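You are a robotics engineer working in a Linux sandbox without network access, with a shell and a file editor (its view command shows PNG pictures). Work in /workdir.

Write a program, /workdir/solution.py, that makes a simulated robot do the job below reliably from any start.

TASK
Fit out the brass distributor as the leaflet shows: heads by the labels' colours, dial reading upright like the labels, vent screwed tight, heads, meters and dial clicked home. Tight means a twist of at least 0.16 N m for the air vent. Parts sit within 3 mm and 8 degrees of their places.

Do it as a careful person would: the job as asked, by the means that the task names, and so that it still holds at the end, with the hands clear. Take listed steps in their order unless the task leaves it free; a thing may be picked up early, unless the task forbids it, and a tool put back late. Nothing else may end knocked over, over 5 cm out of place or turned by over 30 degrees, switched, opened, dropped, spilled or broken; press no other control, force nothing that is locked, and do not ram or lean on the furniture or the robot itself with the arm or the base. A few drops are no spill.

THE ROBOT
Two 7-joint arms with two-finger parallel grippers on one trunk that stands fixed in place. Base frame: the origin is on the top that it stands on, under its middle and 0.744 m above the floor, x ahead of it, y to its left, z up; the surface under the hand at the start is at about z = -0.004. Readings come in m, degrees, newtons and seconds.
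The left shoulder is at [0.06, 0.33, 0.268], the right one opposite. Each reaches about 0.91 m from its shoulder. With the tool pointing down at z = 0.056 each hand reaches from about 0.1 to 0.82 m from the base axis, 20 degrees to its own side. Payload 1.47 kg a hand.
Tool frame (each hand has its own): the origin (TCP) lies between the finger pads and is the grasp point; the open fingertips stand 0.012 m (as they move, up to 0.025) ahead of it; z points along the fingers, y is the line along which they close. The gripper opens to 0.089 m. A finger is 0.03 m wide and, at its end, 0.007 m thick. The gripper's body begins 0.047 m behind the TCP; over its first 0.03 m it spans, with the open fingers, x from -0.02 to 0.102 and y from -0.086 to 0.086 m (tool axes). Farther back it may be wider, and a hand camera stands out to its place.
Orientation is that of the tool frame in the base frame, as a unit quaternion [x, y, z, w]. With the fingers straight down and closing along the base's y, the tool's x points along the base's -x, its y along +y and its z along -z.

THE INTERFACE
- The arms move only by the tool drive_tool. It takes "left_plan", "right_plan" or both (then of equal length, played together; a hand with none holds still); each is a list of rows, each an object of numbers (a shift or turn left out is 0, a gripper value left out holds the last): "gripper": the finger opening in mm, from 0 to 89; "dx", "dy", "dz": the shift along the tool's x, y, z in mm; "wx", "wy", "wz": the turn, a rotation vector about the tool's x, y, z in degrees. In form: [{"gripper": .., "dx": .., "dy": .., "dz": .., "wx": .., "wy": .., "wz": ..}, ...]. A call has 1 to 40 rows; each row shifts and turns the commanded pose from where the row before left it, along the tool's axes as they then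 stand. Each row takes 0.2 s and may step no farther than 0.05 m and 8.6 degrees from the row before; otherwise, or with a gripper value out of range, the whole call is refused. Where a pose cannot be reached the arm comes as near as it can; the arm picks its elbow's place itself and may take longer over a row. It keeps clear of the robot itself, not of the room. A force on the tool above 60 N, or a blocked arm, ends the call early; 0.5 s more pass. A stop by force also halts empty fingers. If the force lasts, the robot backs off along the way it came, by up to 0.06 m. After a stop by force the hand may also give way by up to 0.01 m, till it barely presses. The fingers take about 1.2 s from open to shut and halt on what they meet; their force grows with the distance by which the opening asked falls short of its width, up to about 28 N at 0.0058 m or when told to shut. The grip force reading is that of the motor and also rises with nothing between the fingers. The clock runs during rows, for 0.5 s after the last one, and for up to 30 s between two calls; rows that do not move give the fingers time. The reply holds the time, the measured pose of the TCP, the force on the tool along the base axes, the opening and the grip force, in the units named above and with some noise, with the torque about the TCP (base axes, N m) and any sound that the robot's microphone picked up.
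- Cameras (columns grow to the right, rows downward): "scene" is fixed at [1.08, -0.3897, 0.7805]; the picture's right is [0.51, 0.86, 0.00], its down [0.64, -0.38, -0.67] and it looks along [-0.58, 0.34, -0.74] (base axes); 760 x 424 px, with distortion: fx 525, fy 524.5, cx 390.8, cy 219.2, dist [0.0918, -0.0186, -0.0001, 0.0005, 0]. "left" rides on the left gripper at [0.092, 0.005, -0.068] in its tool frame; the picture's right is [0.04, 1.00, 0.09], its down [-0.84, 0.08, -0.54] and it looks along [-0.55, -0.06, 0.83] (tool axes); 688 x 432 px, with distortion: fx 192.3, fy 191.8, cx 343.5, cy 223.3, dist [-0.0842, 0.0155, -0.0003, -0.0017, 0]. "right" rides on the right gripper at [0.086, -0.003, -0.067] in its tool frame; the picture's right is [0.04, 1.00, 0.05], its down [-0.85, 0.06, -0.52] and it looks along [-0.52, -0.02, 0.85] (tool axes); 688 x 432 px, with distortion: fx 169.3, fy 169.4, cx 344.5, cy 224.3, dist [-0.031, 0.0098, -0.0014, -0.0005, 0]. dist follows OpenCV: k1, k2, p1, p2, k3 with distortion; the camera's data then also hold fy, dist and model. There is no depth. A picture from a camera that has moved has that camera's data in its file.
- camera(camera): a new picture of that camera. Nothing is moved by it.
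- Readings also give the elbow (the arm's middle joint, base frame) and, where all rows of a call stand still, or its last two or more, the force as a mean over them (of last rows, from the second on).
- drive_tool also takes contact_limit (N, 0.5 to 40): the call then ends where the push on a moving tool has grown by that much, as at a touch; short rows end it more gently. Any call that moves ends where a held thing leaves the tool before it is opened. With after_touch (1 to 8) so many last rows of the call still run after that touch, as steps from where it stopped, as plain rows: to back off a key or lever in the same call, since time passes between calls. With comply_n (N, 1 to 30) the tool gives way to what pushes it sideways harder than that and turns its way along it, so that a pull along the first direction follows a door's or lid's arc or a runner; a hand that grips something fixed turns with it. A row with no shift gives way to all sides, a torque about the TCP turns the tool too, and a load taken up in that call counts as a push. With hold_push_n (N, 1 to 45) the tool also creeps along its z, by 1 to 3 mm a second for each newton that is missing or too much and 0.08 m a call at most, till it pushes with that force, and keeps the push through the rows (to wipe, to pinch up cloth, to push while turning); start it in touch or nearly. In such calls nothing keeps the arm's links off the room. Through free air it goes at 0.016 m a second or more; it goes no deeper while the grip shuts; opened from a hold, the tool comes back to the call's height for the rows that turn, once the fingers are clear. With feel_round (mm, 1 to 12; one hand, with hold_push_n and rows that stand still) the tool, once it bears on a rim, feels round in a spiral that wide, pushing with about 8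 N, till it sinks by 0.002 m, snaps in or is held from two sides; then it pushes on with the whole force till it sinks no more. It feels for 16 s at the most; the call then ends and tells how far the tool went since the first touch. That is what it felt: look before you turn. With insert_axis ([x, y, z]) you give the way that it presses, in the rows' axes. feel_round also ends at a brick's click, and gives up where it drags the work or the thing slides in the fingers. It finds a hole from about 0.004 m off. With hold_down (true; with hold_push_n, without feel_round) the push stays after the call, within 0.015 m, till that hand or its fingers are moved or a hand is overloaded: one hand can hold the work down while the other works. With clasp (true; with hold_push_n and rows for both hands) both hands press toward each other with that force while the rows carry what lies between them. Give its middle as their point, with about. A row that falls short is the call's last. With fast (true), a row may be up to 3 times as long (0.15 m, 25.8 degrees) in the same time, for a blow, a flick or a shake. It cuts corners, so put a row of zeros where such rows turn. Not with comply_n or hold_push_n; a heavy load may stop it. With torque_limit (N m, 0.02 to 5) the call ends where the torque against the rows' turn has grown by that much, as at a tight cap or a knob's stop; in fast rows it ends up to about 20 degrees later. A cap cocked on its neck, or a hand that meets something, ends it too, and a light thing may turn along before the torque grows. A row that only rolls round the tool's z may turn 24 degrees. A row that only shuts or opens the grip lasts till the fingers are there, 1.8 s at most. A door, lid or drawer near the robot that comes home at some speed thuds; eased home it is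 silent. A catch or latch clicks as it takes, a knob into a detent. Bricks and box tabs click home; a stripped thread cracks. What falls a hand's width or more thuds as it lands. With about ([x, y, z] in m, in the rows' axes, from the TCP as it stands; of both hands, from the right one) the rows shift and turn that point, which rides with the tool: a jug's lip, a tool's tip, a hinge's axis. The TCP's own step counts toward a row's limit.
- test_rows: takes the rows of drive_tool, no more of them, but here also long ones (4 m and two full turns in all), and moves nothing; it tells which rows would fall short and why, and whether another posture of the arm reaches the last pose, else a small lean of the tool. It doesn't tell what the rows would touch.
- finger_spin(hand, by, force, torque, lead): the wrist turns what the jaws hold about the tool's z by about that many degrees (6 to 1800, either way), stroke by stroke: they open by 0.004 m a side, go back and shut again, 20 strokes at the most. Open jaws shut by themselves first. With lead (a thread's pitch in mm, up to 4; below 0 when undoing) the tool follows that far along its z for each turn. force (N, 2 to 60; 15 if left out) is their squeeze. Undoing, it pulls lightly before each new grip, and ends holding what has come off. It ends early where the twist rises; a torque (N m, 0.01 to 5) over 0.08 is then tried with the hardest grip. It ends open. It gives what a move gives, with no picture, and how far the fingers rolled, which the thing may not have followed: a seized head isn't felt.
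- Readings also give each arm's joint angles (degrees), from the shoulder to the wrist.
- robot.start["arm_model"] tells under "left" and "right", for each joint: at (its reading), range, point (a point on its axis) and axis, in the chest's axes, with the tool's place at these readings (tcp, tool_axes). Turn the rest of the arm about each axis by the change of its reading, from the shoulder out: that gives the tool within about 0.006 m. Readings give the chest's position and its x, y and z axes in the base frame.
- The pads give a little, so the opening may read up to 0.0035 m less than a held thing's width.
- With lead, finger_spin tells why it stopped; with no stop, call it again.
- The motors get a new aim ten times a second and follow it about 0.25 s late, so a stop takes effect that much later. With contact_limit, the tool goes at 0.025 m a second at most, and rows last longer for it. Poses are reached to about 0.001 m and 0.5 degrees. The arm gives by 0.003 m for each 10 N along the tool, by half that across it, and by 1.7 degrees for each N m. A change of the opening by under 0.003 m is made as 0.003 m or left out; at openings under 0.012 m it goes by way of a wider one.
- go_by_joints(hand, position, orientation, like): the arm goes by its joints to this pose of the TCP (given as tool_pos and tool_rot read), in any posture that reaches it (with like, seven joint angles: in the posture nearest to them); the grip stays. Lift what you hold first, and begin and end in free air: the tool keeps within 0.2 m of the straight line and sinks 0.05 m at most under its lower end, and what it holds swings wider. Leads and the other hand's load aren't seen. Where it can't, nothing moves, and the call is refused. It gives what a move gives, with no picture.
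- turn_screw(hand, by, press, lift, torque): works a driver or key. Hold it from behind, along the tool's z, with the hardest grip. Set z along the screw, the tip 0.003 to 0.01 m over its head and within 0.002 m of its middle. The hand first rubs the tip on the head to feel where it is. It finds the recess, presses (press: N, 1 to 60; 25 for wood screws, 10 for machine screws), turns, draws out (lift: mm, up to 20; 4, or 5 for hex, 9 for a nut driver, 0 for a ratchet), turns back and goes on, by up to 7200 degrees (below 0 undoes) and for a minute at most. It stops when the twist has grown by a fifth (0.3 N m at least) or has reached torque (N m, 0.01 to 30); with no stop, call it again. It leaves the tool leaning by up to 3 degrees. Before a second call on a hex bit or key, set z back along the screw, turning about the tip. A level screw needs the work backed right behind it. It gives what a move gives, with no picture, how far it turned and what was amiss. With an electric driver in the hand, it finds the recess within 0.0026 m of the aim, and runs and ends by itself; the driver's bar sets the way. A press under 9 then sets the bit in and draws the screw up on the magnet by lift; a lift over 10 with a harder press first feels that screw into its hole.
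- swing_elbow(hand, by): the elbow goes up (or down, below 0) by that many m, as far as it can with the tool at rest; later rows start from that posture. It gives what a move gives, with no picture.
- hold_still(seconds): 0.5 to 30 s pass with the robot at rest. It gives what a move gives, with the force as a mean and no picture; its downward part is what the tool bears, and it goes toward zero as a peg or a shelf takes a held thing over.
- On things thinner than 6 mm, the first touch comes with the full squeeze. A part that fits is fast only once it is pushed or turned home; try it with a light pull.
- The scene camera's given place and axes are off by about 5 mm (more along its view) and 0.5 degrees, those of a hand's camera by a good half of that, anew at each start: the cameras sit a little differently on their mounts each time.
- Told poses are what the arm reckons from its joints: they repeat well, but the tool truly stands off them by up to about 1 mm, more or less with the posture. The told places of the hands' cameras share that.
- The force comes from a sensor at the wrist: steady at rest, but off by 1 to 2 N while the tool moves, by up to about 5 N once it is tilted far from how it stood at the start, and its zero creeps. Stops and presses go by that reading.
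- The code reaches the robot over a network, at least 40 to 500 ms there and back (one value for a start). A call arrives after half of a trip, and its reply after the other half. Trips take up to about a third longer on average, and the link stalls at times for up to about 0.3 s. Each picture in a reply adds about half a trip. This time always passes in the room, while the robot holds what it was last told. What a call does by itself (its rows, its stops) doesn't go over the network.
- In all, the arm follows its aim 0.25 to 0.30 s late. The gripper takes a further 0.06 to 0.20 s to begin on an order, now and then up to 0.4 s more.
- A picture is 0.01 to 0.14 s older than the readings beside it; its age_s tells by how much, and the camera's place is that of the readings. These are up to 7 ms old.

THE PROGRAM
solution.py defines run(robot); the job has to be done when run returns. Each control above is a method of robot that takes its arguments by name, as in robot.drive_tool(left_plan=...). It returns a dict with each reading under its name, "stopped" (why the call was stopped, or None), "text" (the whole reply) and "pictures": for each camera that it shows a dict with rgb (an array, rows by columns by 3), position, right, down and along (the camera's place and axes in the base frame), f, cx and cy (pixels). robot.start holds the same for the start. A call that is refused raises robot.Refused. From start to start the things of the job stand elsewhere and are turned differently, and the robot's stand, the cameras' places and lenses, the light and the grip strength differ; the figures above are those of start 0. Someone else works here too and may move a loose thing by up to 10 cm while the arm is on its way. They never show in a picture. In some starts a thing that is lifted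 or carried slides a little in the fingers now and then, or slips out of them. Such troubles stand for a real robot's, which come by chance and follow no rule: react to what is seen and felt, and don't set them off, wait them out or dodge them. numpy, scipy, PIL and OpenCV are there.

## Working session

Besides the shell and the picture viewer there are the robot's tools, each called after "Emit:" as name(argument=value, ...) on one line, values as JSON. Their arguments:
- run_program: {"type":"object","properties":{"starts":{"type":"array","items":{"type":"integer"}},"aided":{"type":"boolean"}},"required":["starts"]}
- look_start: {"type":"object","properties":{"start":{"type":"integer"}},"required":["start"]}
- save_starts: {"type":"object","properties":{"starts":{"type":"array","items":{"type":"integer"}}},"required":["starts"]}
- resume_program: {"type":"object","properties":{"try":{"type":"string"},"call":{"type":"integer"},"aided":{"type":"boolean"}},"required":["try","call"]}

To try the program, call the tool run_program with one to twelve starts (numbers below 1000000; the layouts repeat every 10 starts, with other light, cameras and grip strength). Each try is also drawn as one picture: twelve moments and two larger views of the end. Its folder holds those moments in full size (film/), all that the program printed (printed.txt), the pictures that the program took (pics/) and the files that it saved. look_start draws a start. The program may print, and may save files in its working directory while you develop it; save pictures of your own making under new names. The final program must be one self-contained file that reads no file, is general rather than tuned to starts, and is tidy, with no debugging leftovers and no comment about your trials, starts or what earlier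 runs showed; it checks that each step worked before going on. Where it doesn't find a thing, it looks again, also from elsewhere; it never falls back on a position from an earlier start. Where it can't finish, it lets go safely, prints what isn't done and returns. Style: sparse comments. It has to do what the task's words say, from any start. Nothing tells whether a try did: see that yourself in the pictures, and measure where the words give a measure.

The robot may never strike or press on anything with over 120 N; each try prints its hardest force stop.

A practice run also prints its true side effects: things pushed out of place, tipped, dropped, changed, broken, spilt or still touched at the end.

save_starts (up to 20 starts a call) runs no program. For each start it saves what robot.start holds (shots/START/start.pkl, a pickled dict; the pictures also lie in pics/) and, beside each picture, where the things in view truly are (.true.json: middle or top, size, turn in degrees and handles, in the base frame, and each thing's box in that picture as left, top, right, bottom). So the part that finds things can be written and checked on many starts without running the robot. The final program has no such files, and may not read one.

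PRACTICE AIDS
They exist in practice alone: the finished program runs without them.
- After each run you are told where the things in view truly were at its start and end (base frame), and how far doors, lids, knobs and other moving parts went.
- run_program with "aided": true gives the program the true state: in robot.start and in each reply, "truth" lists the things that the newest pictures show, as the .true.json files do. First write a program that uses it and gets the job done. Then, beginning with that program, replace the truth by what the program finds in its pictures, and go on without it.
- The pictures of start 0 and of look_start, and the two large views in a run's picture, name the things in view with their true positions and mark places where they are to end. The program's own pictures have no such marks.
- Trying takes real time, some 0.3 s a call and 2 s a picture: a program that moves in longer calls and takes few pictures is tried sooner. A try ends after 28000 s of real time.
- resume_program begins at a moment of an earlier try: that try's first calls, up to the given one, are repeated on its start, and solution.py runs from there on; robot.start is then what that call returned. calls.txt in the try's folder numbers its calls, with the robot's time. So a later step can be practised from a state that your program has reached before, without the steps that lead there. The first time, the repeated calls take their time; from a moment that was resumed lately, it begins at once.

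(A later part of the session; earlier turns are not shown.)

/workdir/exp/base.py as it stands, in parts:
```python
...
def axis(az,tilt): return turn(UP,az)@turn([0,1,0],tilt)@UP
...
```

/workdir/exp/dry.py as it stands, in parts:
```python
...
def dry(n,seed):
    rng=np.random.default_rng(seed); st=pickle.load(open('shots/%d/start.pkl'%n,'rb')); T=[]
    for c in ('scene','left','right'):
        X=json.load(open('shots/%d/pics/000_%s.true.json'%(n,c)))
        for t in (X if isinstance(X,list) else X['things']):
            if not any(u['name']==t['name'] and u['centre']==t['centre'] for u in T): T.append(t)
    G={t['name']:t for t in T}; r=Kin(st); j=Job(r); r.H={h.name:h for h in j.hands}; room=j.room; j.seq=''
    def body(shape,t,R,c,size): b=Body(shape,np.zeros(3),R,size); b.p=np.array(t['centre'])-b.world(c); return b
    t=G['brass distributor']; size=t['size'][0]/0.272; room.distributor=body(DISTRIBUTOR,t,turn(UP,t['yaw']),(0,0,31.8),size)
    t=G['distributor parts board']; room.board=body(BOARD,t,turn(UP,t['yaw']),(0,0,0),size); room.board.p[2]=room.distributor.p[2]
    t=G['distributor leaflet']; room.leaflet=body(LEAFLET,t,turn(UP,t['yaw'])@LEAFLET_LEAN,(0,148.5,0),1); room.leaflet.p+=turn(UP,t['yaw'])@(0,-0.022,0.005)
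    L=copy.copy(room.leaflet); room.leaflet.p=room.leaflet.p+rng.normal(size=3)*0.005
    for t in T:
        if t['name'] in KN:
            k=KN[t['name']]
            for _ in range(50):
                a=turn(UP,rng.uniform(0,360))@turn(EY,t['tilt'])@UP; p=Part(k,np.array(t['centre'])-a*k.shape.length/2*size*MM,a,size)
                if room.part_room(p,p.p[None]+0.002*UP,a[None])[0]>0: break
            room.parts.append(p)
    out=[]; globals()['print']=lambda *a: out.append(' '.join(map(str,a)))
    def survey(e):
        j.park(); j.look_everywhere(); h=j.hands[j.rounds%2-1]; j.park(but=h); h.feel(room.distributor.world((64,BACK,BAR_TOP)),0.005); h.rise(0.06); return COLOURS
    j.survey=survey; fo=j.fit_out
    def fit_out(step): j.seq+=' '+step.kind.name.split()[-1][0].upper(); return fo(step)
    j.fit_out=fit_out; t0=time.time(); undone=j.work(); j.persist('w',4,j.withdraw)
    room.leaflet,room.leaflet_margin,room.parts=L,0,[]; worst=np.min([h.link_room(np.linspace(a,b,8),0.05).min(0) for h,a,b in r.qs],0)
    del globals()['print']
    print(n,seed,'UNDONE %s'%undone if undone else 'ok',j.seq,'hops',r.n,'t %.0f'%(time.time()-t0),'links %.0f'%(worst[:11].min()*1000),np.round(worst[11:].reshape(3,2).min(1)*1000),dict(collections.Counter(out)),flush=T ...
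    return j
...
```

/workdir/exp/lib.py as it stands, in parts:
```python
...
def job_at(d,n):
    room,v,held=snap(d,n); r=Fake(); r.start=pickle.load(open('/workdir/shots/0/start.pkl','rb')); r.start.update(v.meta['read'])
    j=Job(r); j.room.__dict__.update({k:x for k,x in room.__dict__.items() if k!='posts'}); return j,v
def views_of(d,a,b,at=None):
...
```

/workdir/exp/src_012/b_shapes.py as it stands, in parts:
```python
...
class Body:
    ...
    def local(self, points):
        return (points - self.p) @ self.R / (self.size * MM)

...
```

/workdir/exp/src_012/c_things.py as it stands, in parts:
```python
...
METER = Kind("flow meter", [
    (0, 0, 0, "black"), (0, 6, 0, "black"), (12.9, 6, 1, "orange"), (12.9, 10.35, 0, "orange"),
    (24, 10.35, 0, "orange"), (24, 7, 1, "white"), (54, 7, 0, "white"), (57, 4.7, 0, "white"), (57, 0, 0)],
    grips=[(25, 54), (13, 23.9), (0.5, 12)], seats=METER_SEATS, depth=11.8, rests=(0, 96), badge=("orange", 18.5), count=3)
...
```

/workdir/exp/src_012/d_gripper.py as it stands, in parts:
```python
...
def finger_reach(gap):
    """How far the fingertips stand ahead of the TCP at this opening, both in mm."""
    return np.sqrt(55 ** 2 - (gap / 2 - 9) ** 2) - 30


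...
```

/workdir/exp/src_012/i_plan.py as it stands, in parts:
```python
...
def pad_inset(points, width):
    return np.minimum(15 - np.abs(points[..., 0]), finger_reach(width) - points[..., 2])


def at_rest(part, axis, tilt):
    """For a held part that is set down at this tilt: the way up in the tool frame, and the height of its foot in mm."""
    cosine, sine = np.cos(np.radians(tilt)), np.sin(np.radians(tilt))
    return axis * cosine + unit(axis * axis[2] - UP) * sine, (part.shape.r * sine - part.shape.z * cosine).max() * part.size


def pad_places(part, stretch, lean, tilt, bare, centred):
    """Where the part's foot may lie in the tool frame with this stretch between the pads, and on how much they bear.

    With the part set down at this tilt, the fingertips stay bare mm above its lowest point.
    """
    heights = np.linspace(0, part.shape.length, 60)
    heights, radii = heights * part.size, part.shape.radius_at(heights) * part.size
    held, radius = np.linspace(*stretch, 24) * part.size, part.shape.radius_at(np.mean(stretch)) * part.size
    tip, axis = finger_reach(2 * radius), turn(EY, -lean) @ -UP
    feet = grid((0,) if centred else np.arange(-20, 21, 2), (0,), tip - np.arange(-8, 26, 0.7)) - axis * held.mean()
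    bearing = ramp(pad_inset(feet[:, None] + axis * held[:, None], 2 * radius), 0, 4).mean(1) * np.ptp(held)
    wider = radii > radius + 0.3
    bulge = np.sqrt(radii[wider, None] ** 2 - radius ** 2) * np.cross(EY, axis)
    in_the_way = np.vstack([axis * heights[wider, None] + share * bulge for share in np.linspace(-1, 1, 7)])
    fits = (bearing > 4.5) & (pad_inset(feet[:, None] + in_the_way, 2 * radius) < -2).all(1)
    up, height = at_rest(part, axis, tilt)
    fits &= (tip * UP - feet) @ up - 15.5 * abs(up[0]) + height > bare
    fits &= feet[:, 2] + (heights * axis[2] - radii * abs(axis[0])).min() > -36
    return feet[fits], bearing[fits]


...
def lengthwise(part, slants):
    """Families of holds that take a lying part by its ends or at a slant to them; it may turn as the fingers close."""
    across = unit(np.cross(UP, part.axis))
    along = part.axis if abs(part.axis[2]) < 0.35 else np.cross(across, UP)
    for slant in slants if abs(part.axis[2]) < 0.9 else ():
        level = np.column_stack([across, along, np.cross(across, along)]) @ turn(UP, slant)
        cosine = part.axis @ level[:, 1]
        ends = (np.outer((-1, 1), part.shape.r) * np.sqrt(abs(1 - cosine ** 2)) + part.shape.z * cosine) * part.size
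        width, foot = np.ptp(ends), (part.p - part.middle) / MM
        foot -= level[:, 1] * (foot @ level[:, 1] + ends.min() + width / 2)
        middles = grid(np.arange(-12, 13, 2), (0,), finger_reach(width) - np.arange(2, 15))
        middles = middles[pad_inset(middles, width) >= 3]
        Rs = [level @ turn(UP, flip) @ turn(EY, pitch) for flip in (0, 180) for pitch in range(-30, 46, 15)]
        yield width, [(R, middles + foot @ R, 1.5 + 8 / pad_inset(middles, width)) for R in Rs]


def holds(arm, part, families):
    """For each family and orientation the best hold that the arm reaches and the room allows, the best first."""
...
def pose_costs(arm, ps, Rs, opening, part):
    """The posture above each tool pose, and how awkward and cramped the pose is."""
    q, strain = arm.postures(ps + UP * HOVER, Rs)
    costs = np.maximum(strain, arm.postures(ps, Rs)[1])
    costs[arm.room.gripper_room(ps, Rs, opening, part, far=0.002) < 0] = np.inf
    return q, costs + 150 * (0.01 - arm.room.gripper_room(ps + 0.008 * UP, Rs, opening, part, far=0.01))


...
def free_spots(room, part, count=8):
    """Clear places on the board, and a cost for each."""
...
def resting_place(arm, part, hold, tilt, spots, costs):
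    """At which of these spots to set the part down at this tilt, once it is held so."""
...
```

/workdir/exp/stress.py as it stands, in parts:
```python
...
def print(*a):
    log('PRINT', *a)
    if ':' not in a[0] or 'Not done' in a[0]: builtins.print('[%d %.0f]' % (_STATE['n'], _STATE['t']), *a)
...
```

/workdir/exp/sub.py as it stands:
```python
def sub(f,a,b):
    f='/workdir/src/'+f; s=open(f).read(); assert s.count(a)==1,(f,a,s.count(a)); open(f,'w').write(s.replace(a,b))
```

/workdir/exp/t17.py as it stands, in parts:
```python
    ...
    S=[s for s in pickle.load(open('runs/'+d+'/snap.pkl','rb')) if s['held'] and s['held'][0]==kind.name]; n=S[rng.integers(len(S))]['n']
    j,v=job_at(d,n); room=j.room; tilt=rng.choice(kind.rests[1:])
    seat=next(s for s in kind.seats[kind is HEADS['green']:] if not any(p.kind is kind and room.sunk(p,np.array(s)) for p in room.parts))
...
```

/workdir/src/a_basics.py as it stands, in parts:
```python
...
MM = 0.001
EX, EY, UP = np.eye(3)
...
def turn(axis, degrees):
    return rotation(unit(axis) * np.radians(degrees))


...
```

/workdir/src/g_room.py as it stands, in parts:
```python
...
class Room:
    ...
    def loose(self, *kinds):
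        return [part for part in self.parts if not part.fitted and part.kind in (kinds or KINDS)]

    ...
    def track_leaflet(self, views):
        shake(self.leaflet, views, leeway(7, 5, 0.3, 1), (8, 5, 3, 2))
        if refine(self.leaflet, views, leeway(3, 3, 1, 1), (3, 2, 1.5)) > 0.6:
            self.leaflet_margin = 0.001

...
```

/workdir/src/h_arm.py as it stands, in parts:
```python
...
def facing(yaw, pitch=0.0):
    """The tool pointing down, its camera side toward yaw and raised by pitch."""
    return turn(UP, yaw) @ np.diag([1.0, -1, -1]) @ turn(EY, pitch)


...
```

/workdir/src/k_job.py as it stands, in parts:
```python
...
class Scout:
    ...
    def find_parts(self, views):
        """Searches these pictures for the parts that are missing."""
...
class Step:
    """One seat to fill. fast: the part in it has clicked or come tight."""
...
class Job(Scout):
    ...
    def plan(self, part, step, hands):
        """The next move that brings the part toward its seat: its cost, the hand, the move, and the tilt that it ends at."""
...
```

```bash
cd /workdir && export OMP_NUM_THREADS=1 OPENBLAS_NUM_THREADS=1 && cat > exp/t21.py <<'E'
exec(open('/workdir/exp/lib.py').read())
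d='014_start62'
for a,b in ((745,786),(787,828),(829,869)):
    j,v=job_at(d,b); room=j.room; room.track_leaflet(views_of(d,4,50)); j.rounds=2; j.find_parts(views_of(d,a,b)); k=METER; p=room.loose(k)[-1]
    c,h,m,t=j.plan(p,Step(k,k.seats[-1]),j.hands); print(d,room.distributor.local(p.middle),p.axis@room.distributor.R,p.score,c,h.name,t,m and m.hold and (m.hold.width))
    for h in j.hands:
        H=list(holds(h,p,lengthwise(p,(0,)))); print(h.name,len(H),[round(resting_place(h,p,x,96,*free_spots(room,p)).cost,1) for x in H[:4]])
    Rs=np.array([facing(y) for y in range(0,360,15)])
    for h in j.hands: print(pose_costs(h,np.tile(p.top+UP*(finger_reach(0)+3)*MM,(24,1)),Rs,0,None)[1].round(1))
E
python3 exp/t21.py
```

```text
014_start62 [18.795 12.614 17.4  ] [ 0.994 -0.06  -0.091] 0.3333911100168623 inf left 0 None
left 2 [inf, inf]
right 2 [inf, inf]
[0.3 inf inf inf inf inf inf 1.4 1.5 inf inf 1.1 0.3 inf inf inf inf inf inf 1.4 1.4 1.3 1.  0.6]
[0.3 inf inf inf inf inf inf 1.4 1.4 1.3 1.  0.6 0.3 inf inf inf inf inf inf 1.4 1.4 1.3 1.  0.6]
014_start62 [19.041 15.428 16.471] [ 0.985 -0.118 -0.127] 0.33393360297148694 17.0207815395778 right 96 57.57442033476047
left 2 [np.float64(1.7), np.float64(1.6)]
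right 2 [np.float64(0.9), np.float64(1.0)]
[0.8 inf inf inf inf inf inf inf inf inf inf inf 0.8 inf inf inf inf inf inf inf inf inf inf inf]
[0.8 inf inf inf inf inf inf inf inf inf inf inf 0.8 inf inf inf inf inf inf inf inf inf inf inf]
014_start62 [19.28  16.671 16.254] [ 0.985 -0.122 -0.118] 0.36064953315393333 22.398854587065678 right 96 58.40989139204025
left 0 []
right 0 []
[0.7 inf inf inf inf inf inf inf inf inf inf inf 0.7 inf inf inf inf inf inf inf inf inf inf inf]
[0.7 inf inf inf inf inf inf inf inf inf inf inf 0.7 inf inf inf inf inf inf inf inf inf inf inf]
```

```bash
cd /workdir && export OMP_NUM_THREADS=1 OPENBLAS_NUM_THREADS=1 && python3 - <<'E'
exec(open('exp/sub.py').read())
sub('i_plan.py','''def pad_places(''','''def tip_heights(part, feet, axis, width, tilt):
    """How many mm the fingertips stay above the ground when the part, held so, is set down at this tilt."""
    up, height = at_rest(part, axis, tilt)
    return (finger_reach(width) * UP - feet) @ up - np.abs(up) @ (15.5, width / 2 + 7, 0) + height


def pad_places(''')
sub('i_plan.py','''    up, height = at_rest(part, axis, tilt)
    fits &= (tip * UP - feet) @ up - 15.5 * abs(up[0]) + height > bare
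''','''    fits &= tip_heights(part, feet, axis, 2 * radius, tilt) > bare
''')
sub('i_plan.py','''        Rs = [level @ turn(UP, flip) @ turn(EY, pitch) for flip in (0, 180) for pitch in range(-30, 46, 15)]
        yield width, [(R, middles + foot @ R, 1.5 + 8 / pad_inset(middles, width)) for R in Rs]
''','''        options = []
        for flip, pitch in itertools.product((0, 180), range(-30, 46, 15)):
            R = level @ turn(UP, flip) @ turn(EY, pitch)
            clear = middles[tip_heights(part, middles + foot @ R, part.axis @ R, width, part.kind.rests[1]) > 1.3]
            options.append((R, clear + foot @ R, 1.5 + 8 / pad_inset(clear, width)))
        yield width, options
''')
E
python3 exp/t21.py | grep -v "^\["; sed -i 's/j,v=job_at(d,n); room=j.room; tilt/j,v=job_at(d,n); room=j.room; room.leaflet_margin=0.001; tilt/' exp/t17.py; sed -i 's/room.leaflet.p=room.leaflet.p+rng.normal(size=3)\*0.005/room.leaflet.p=room.leaflet.p+rng.normal(size=3)*0.001; room.leaflet_margin=0.001/' exp/dry.py
(python3 exp/t17.py 1 420 > v/d1.txt 2>&1 & python3 exp/t17.py 2 420 > v/d2.txt 2>&1; wait); cat v/d1.txt v/d2.txt
```

```text
014_start62 [18.795 12.614 17.4  ] [ 0.994 -0.06  -0.091] 0.3333911100168623 15.312499480622998 right 96 57.5744204071505
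left 2 [np.float64(1.6), np.float64(1.6)]
right 2 [np.float64(0.8), np.float64(1.0)]
014_start62 [19.041 15.428 16.471] [ 0.985 -0.118 -0.127] 0.33393360297148694 17.018948889714665 right 96 57.57442033476047
left 2 [np.float64(1.7), np.float64(1.6)]
right 2 [np.float64(0.9), np.float64(1.0)]
014_start62 [19.28  16.671 16.254] [ 0.985 -0.122 -0.118] 0.36064953315393333 22.39709777098139 right 96 58.40989139204025
left 0 []
right 0 []
('air v', 90) {'US': 17, 'LUS': 7}
('flow ', 96) {'LUS': 18, 'US': 8}
('green', 90) {'US': 9, 'LUS': 1}
('green', 180) {'LUS': 18, 'LLUS': 1}
('tempe', 52) {'X': 1, 'US': 12}
('tempe', 90) {'US': 10, 'LUS': 1}
('tempe', 180) {'LUS': 11}
('valve', 82) {'LUS': 13, 'US': 9}
('air v', 90) {'LUS': 8, 'US': 13, 'LLUS': 1}
('flow ', 96) {'LUS': 22, 'US': 12}
('green', 90) {'US': 20, 'LUS': 2}
('green', 180) {'LUS': 9}
('tempe', 52) {'US': 11}
('tempe', 90) {'US': 6}
('tempe', 180) {'LUS': 9}
('valve', 82) {'US': 26, 'X': 3, 'LUS': 7, 'LLUS': 1}
```

```bash
cd /workdir && ls && cat mk.sh && wc -l src/*.py && ls exp && ls -d tries/* 2>/dev/null | tail -5; ls
```

```text
__pycache__
exp
lg.sh
log.sh
mk.sh
mont.py
par.sh
pics
runs
shots
solution.py
src
start0
v
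#!/bin/bash
python3 - "$@" <<'P'
import glob,sys
s='\n\n\n'.join(open(f).read().strip('\n') for f in sorted(glob.glob('src/*.py')))+'\n'
if sys.argv[1:]: s+='\n\n'+open('exp/trace.py').read()+''.join(open(f).read() for f in sys.argv[1:])
open('solution.py','w').write(s)
P
python3 -m py_compile solution.py
   69 src/a_basics.py
  165 src/b_shapes.py
   61 src/c_things.py
   39 src/d_gripper.py
  304 src/e_vision.py
  166 src/f_parts.py
  113 src/g_room.py
  269 src/h_arm.py
  214 src/i_plan.py
  244 src/j_hand.py
  317 src/k_job.py
 1961 total
base.py
cal0.pkl
dbg.py
drops.py
dry.py
e1.py
e2.py
e3.py
e4.py
e5.py
geo.py
geo2.py
geo3.py
geo4.py
lib.py
m2.py
meas.py
paint.pkl
res.py
scan.py
scan2.py
scan3.py
show.py
slips.py
src_010
src_012
stress.py
sub.py
t1.py
t10.py
t11.py
t12.py
t13.py
t14.py
t15.py
t16.py
t17.py
t18.py
t19.py
t2.py
t20.py
t21.py
t22.py
t23.py
t3.py
t4.py
t5.py
t6.py
t7.py
t8.py
t9.py
trace.py
x1.py
__pycache__
exp
lg.sh
log.sh
mk.sh
mont.py
par.sh
pics
runs
shots
solution.py
src
start0
v
```

```bash
cd /workdir && cat src/a_basics.py src/b_shapes.py src/c_things.py src/d_gripper.py
```

```text
"""Fits out the brass distributor: vent, flow meters, valve inserts, valve heads, dial."""
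import collections
import contextlib
import copy
import functools
import itertools
import re

import cv2
import numpy as np
from scipy.spatial.transform import Rotation

MM = 0.001
EX, EY, UP = np.eye(3)
HANDS = ("left", "right")
COLOURS = ("red", "green", "blue")


class Trouble(Exception):
    """A step did not work out; the caller looks again and tries anew."""


def norm(v):
    return np.sqrt(np.einsum("...i,...i->...", v, v))


def unit(v):
    v = np.asarray(v, float)
    return v / (norm(v)[..., None] + 1e-12)


def rotation(vector):
    return Rotation.from_rotvec(vector).as_matrix()


def rotvec(matrix):
    return Rotation.from_matrix(matrix).as_rotvec()


def turn(axis, degrees):
    return rotation(unit(axis) * np.radians(degrees))


def angle_between(a, b):
    return np.degrees(np.arctan2(norm(np.cross(a, b)), np.dot(a, b)))


def swing(a, b):
    """The smallest rotation that takes direction a to direction b."""
    axis = np.cross(a, b)
    if norm(axis) < 1e-8:
        axis = np.cross(a, EX if abs(a[0]) < 0.9 else EY)
    return turn(axis, angle_between(a, b))


def heading(v):
    return np.degrees(np.arctan2(v[1], v[0]))


def wrap(degrees):
    return (degrees + 180) % 360 - 180


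def ramp(x, zero, one):
    return np.clip((x - zero) / (one - zero), 0, 1)


def grid(xs, ys, zs=(0.0,)):
    return np.stack(np.meshgrid(xs, ys, zs, indexing="ij"), -1).reshape(-1, 3).astype(float)
# ---------------------------------------------------------------- shapes (in mm)

class Box:
    def __init__(self, x, y, z, spacing=8):
        low, high = np.array([x, y, z], float).T
        self.middle, self.half = (low + high) / 2, (high - low) / 2
        points, tangents = [], []
        for k in range(3):
            count = int(2 * self.half[k] / spacing)
            spans = [(high[j],) if self.half[j] < 2 else (low[j], high[j]) for j in range(3)]
            spans[k] = np.linspace(low[k], high[k], count + 2)[1:-1]
            points.append(grid(*spans))
            tangents.append(np.tile(np.eye(3)[k], (len(points[-1]), 1)))
        self.points, self.tangents = np.vstack(points), np.vstack(tangents)

    def distance(self, x, far):
        d = np.abs(x - self.middle) - self.half
        return np.minimum(norm(np.maximum(d, 0)) + np.minimum(d.max(-1), 0), far)

    def edges(self, eye):
        return self.points, self.tangents, np.ones(len(self.points), bool)


class Lathe:
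    """A turned shape. Profile rows: height, radius, whether a line shows there, paint up to the next row."""

    def __init__(self, profile, at=(0, 0), spacing=2.5):
        self.z, self.r, self.lined = np.array([row[:3] for row in profile], float).T
        self.offset = np.array([*at, 0.0])
        self.length, self.radius = self.z.max(), self.r.max()
        self.middle = self.offset + UP * (self.z[0] + self.length) / 2
        self.half = np.array([self.radius, self.radius, (self.length - self.z[0]) / 2])
        dz, dr = np.diff(self.z), np.diff(self.r)
        size = np.hypot(dz, dr)
        self.nr, self.nz = dz / size, -dr / size
        rings = [(i, a) for i in range(1, len(self.z) - 1)
                 for a in np.linspace(0, 2 * np.pi, max(8, round(6.3 * self.r[i] / spacing)), endpoint=False)]
        self.ring = np.array([i for i, _ in rings])
        self.ring_out = np.array([(np.cos(a), np.sin(a), 0) for _, a in rings])
        sides = [(i, t) for i in range(len(dz)) if dz[i] > 2
                 for t in np.linspace(0, 1, 2 * max(1, round(size[i] / spacing)) + 1)[1::2]]
        self.side = np.array([i for i, _ in sides])
        along = np.array([t for _, t in sides])
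        self.side_z = self.z[self.side] + along * dz[self.side]
        self.side_r = self.r[self.side] + along * dr[self.side]
        self.drums = [(self.z[i], self.z[i + 1], (self.r[i] + self.r[i + 1]) / 2) for i in np.flatnonzero(dz > 0)]
        self.dabs = [(row[3], self.z[i] + t * dz[i], self.r[i] + t * dr[i], self.nr[i], self.nz[i])
                     for i, row in enumerate(profile[:-1]) if row[3]
                     for t in np.linspace(0, 1, 2 * max(1, round(size[i] / 6)) + 1)[1::2]]

    def radius_at(self, z):
        return np.interp(z, self.z[1:-1], self.r[1:-1])

    def distance(self, x, far):
        x = x - self.offset
        r, z = np.hypot(x[..., 0], x[..., 1]), x[..., 2]
        best = far
        for low, high, radius in self.drums:
            a, b = r - radius, np.maximum(low - z, z - high)
            inside = np.maximum(a, np.maximum(self.z[0] - z, z - self.length))
            best = np.minimum(best, np.where((a < 0) & (b <= 0), inside, np.hypot(np.maximum(a, 0), np.maximum(b, 0))))
        return best

    def edges(self, eye):
        eye = eye - self.offset
        i, out = self.ring, self.ring_out
        ring = out * self.r[i, None] + UP * self.z[i, None]
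        ray = eye - ring
        outward = np.sum(ray * out, 1)
        below, above = (self.nr[k] * outward + self.nz[k] * ray[:, 2] > 0 for k in (i - 1, i))
        points, tangents = [ring], [out[:, [1, 0, 2]] * (-1, 1, 0)]
        shown = [(below != above) | (below & (self.lined[i] > 0))]
        nr, nz = self.nr[self.side], self.nz[self.side]
        cosine = (self.side_r - nz / nr * (eye[2] - self.side_z)) / (np.hypot(*eye[:2]) + 1e-9)
        for sign in (-1, 1):
            a = np.arctan2(eye[1], eye[0]) + sign * np.arccos(np.clip(cosine, -1, 1))
            out = np.stack([np.cos(a), np.sin(a), 0 * a], 1)
            points.append(out * self.side_r[:, None] + UP * self.side_z[:, None])
            tangents.append(UP * nr[:, None] - out * nz[:, None])
            shown.append(np.abs(cosine) < 0.9)
        return np.vstack(points) + self.offset, np.vstack(tangents), np.concatenate(shown)


class Union:
    def __init__(self, *members):
        self.members = members
        low, high = np.min([m.middle - m.half for m in members], 0), np.max([m.middle + m.half for m in members], 0)
        self.middle, self.half = (low + high) / 2, (high - low) / 2

    def distance(self, x, far):
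        return functools.reduce(np.minimum, (near_distance(m, x, far) for m in self.members))

    def relief(self):
        cells = grid(*(np.arange(-half - 2, half + 3) + middle for middle, half in zip(self.middle[:2], self.half[:2])))
        heights = np.full(len(cells), -100, np.float32)
        for member in self.members:
            top = member.middle[2] + member.half[2]
            under = near_distance(member, cells + (top - 0.1) * UP, 1) < 0
            heights[under] = np.maximum(heights[under], top)
        return cells[0, :2], heights.reshape(len(np.unique(cells[:, 0])), -1).T.copy()

    def height(self, x):
        corner, heights = self.relief
        return sample(heights, x[..., :2] - corner, cv2.INTER_NEAREST)

    def edges(self, eye):
        return [np.concatenate(column) for column in zip(*(m.edges(eye) for m in self.members))]


def near_distance(shape, x, far):
    """The signed distance of points from a shape, worked out only up to far."""
    result = np.full(len(x), float(far))
    near = np.flatnonzero(np.abs(x[:, 0] - shape.middle[0]) < shape.half[0] + far)
    for k in (2, 1):
        near = near[np.abs(x[near, k] - shape.middle[k]) < shape.half[k] + far]
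    if len(near):
        result[near] = shape.distance(x[near], far)
    return result


def tube(at, low, high, outer, inner):
    bore = [(high, inner, 1, None)] if inner else []
    return Lathe([(low, 0, 0, None), (low, outer, 1, None), (high, outer, 1, None), *bore, (high, 0, 0)], at, 3.5)


class Body:
    """A shape at a place: position and axes in the base frame, and its size against the nominal one."""

    def __init__(self, shape, p, R, size=1.0):
        self.shape, self.p, self.R, self.size = shape, np.array(p, float), R, size

    def local(self, points):
        return (points - self.p) @ self.R / (self.size * MM)

    def world(self, points):
        return np.asarray(points, float) * (self.size * MM) @ self.R.T + self.p

    def nudge(self, motion, pivot):
        spin = rotation(motion[3:])
        self.p, self.R = pivot + motion[:3] + spin @ (self.p - pivot), spin @ self.R

    def at(self, p, R):
        twin = copy.copy(self)
        twin.p, twin.R = np.array(p, float), R
        return twin

    def distance(self, points, far=0.1):
        scale = self.size * MM
        return near_distance(self.shape, self.local(points.reshape(-1, 3)), far / scale).reshape(points.shape[:-1]) * scale

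    def hides(self, points, eye):
        steps = np.array([1.5, 3, 5, 8, 12, 17, 23, 30, 40, 52, 66, 85, 110]) * MM
        probes = points[:, None] + unit(eye - points)[:, None] * steps[:, None]
        return self.distance(probes, 0).min(1) < -0.3 * MM

    def outline(self, eye, others=(), shows=None):
        points, tangents, keep = self.shape.edges(self.local(eye))
        points, tangents = self.world(points), tangents @ self.R.T
        if shows:
            keep = keep & shows(points)
        keep = np.flatnonzero(keep)
        for body in (self, *others):
            keep = keep[~body.hides(points[keep], eye)]
        return points[keep], tangents[keep]
# ---------------------------------------------------------------- the things of the job (in mm)

class Kind:
    """A sort of part.

    grips: stretches of its axis to hold it by, the best first; depth: how far it goes into or over its seat;
    rests: the tilts at which it stays on a flat top; badge: a paint that gives it away, and where on its axis.
    """

    def __init__(self, name, profile, grips, seats, depth, rests, badge, count=1):
        self.name, self.shape, self.grips, self.count = name, Lathe(profile), grips, count
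        self.seats, self.depth, self.rests, self.badge = seats, depth, rests, badge


COLUMNS, LAST_COLUMN, FRONT, BACK = (-93.7, -32.6, 28.5), 93.8, -31.3, 48.5
PLATE_TOP, BAR_TOP = 6.3, 42.8
VALVE_SEATS = [(x, FRONT, 61.3) for x in COLUMNS]
METER_SEATS = [(x, BACK, 57) for x in COLUMNS]
DIAL_SEAT, VENT_SEAT = (LAST_COLUMN, FRONT, 63.5), (LAST_COLUMN, BACK, 51)

VENT = Kind("air vent", [
    (0, 0, 0, None), (0, 5.6, 1, "brass"), (0, 11, 1, "brass"), (8.7, 11, 0, "brass"), (12.8, 15, 1, "brass"),
    (41, 15, 1, "brass"), (44.2, 12, 0, "brass"), (44.2, 3.5, 1, "black"), (51, 3.5, 0, "black"), (51, 0, 0)],
    grips=[(13, 41)], seats=[VENT_SEAT], depth=7.5, rests=(0, 90), badge=("brass", 26))
METER = Kind("flow meter", [
    (0, 0, 0, "black"), (0, 6, 0, "black"), (12.9, 6, 1, "orange"), (12.9, 10.35, 0, "orange"),
    (24, 10.35, 0, "orange"), (24, 7, 1, "white"), (54, 7, 0, "white"), (57, 4.7, 0, "white"), (57, 0, 0)],
    grips=[(25, 54), (13, 23.9), (0.5, 12)], seats=METER_SEATS, depth=11.8, rests=(0, 96), badge=("orange", 18.5), count=3)
INSERT = Kind("valve insert", [
    (0, 0, 0, "steel"), (0, 7.1, 1, "steel"), (5, 7.1, 1, None), (6.6, 7.1, 1, "steel"), (18, 7.1, 0, None),
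    (18, 9.85, 1, "steel"), (30, 9.85, 1, "steel"), (30, 2.2, 0, None), (36, 2.2, 0, None), (36, 0, 0)],
    grips=[(18.1, 29.9), (0.5, 17)], seats=VALVE_SEATS, depth=18.1, rests=(0, 82), badge=("busy", 18), count=3)
HEADS = {colour: Kind(colour + " valve head", [
    (0, 0, 0, None), (0, 12.8, 1, "white"), (0, 17.9, 0, "white"), (9.3, 17.9, 1, colour),
    (42.6, 17.9, 0, colour), (46, 15, 0, colour), (46, 0, 0)],
    grips=[(1, 42.5)], seats=VALVE_SEATS, depth=18.5, rests=(0, 90, 180), badge=(colour, 26)) for colour in COLOURS}
DIAL = Kind("temperature dial", [
    (0, 0, 0, None), (0, 4, 0, None), (20, 4, 0, None), (20, 19.5, 1, "steel"), (32, 19.5, 1, "white"), (32, 0, 0)],
    grips=[(20.1, 31.9), (1, 19)], seats=[DIAL_SEAT], depth=18.3, rests=(0, 90, 52, 180), badge=("busy", 26))
KINDS = (*HEADS.values(), METER, VENT, DIAL, INSERT)

DISTRIBUTOR = Union(
    Box((-136, 136), (-76, 76), (3, PLATE_TOP)),
    *[Box((-120.3, 120.3), (y - 18.1, y + 18.1), (17.7, BAR_TOP)) for y in (FRONT, BACK)],
    *[Box((-137, -120), (y - 10, y + 10), (20, 41), spacing=99) for y in (FRONT, BACK)],
    *[Box((x - 22.3, x + 22.3), (-73.6, -54.8), (PLATE_TOP, PLATE_TOP)) for x in COLUMNS],
    *[tube(seat[:2], BAR_TOP, seat[2], 12.4, 7.85) for seat in VALVE_SEATS],
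    *[tube(seat[:2], BAR_TOP, seat[2], 11, 7) for seat in METER_SEATS],
    tube(DIAL_SEAT[:2], BAR_TOP, DIAL_SEAT[2], 9, 4.8),
    tube(VENT_SEAT[:2], BAR_TOP, VENT_SEAT[2], 4.4, 0))

BOARD_HALF, BOARD_THICK = np.array([365.0, 120.0]), 8.5
HOLDERS = [*[((-311 + 61.5 * i, -51.7), 11, 12.6, 8.2) for i in range(3)],
           *[((-311 + 61.5 * i, 51), 13, 11.5, 7.5) for i in range(3)],
           ((290, 56), 20.5, 9.6, 5.3)]
BOARD = Union(Box((-365, 365), (-120, 120), (-BOARD_THICK, 0), spacing=14),
              *[tube(at, 0, height, outer, inner) for at, height, outer, inner in HOLDERS])

LEAFLET = Box((-210, 210), (0, 297), (-1, 0), spacing=14)
LEAFLET_STAND = Box((-212, 212), (-6, 300), (-60, 2))
LEAFLET_LEAN = turn(EX, 60)
# ---------------------------------------------------------------- the robot's own shape

def finger_reach(gap):
    """How far the fingertips stand ahead of the TCP at this opening, both in mm."""
    return np.sqrt(55 ** 2 - (gap / 2 - 9) ** 2) - 30


def prism(x_range, corners, spacing):
    """Points on the sides of a polygon in the tool's y and z, drawn out along its x."""
    corners = np.array(corners, float)
    rim = np.vstack([np.linspace(a, b, int(norm(b - a) / spacing) + 1, endpoint=False)
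                     for a, b in zip(corners, np.roll(corners, -1, 0))])
    xs = np.linspace(*x_range, int(np.ptp(x_range) / spacing) + 2)
    return np.vstack([np.column_stack([np.full(len(rim), x), rim]) for x in xs]) * MM


@functools.lru_cache(None)
def gripper_pieces(gap):
    """Convex pieces in the tool frame, each with the distance that it is to keep from things."""
    y, tip, wide = gap / 2, finger_reach(gap), 49 + 0.43 * gap
    finger = [
        (prism((-15.5, 15.5), [(y, tip), (y + 7, tip), (y + 7, tip - 39), (y, tip - 39)], 6.5), 0),
        (prism((-9, 9), [(y + 12, tip - 10), (y + 13, tip - 36)], 9.5), 0),
        (prism((-14, 14), [(y + 3, tip - 46), (y + 18, tip - 42), (y + 20, tip - 56), (16, -66)], 16), 1),
        (prism((-8, 8), [(y + 18, tip - 42), (y + 33, tip - 57), (wide, tip - 70), (wide, tip - 92)], 17), 3)]
    pieces = [(points * (1, side, 1), margin) for side in (-1, 1) for points, margin in finger]
    return pieces + [
        (prism((-25, 25), [(-48, -47), (48, -47), (52, -75), (-52, -75)], 18), 6),
        (prism((-57, -28), [(-18, -82), (18, -82), (18, -125), (-18, -125)], 30), 8),
        (prism((73, 115), [(-23, -62), (23, -62), (23, -102), (-23, -102)], 22), 8)]


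@functools.lru_cache(None)
def gripper_cloud(gap):
    pieces = gripper_pieces(gap)
    balls = np.array([(0, 20, -95, 42), (0, -20, -95, 42), (0, 0, -130, 52), (0, 0, -170, 52), (58, 0, -115, 32)]) * MM
    points = np.vstack([points for points, _ in pieces] + [balls[:, :3]])
    margins = np.concatenate([np.full(len(points), margin * MM) for points, margin in pieces] + [balls[:, 3]])
    return points, margins
```

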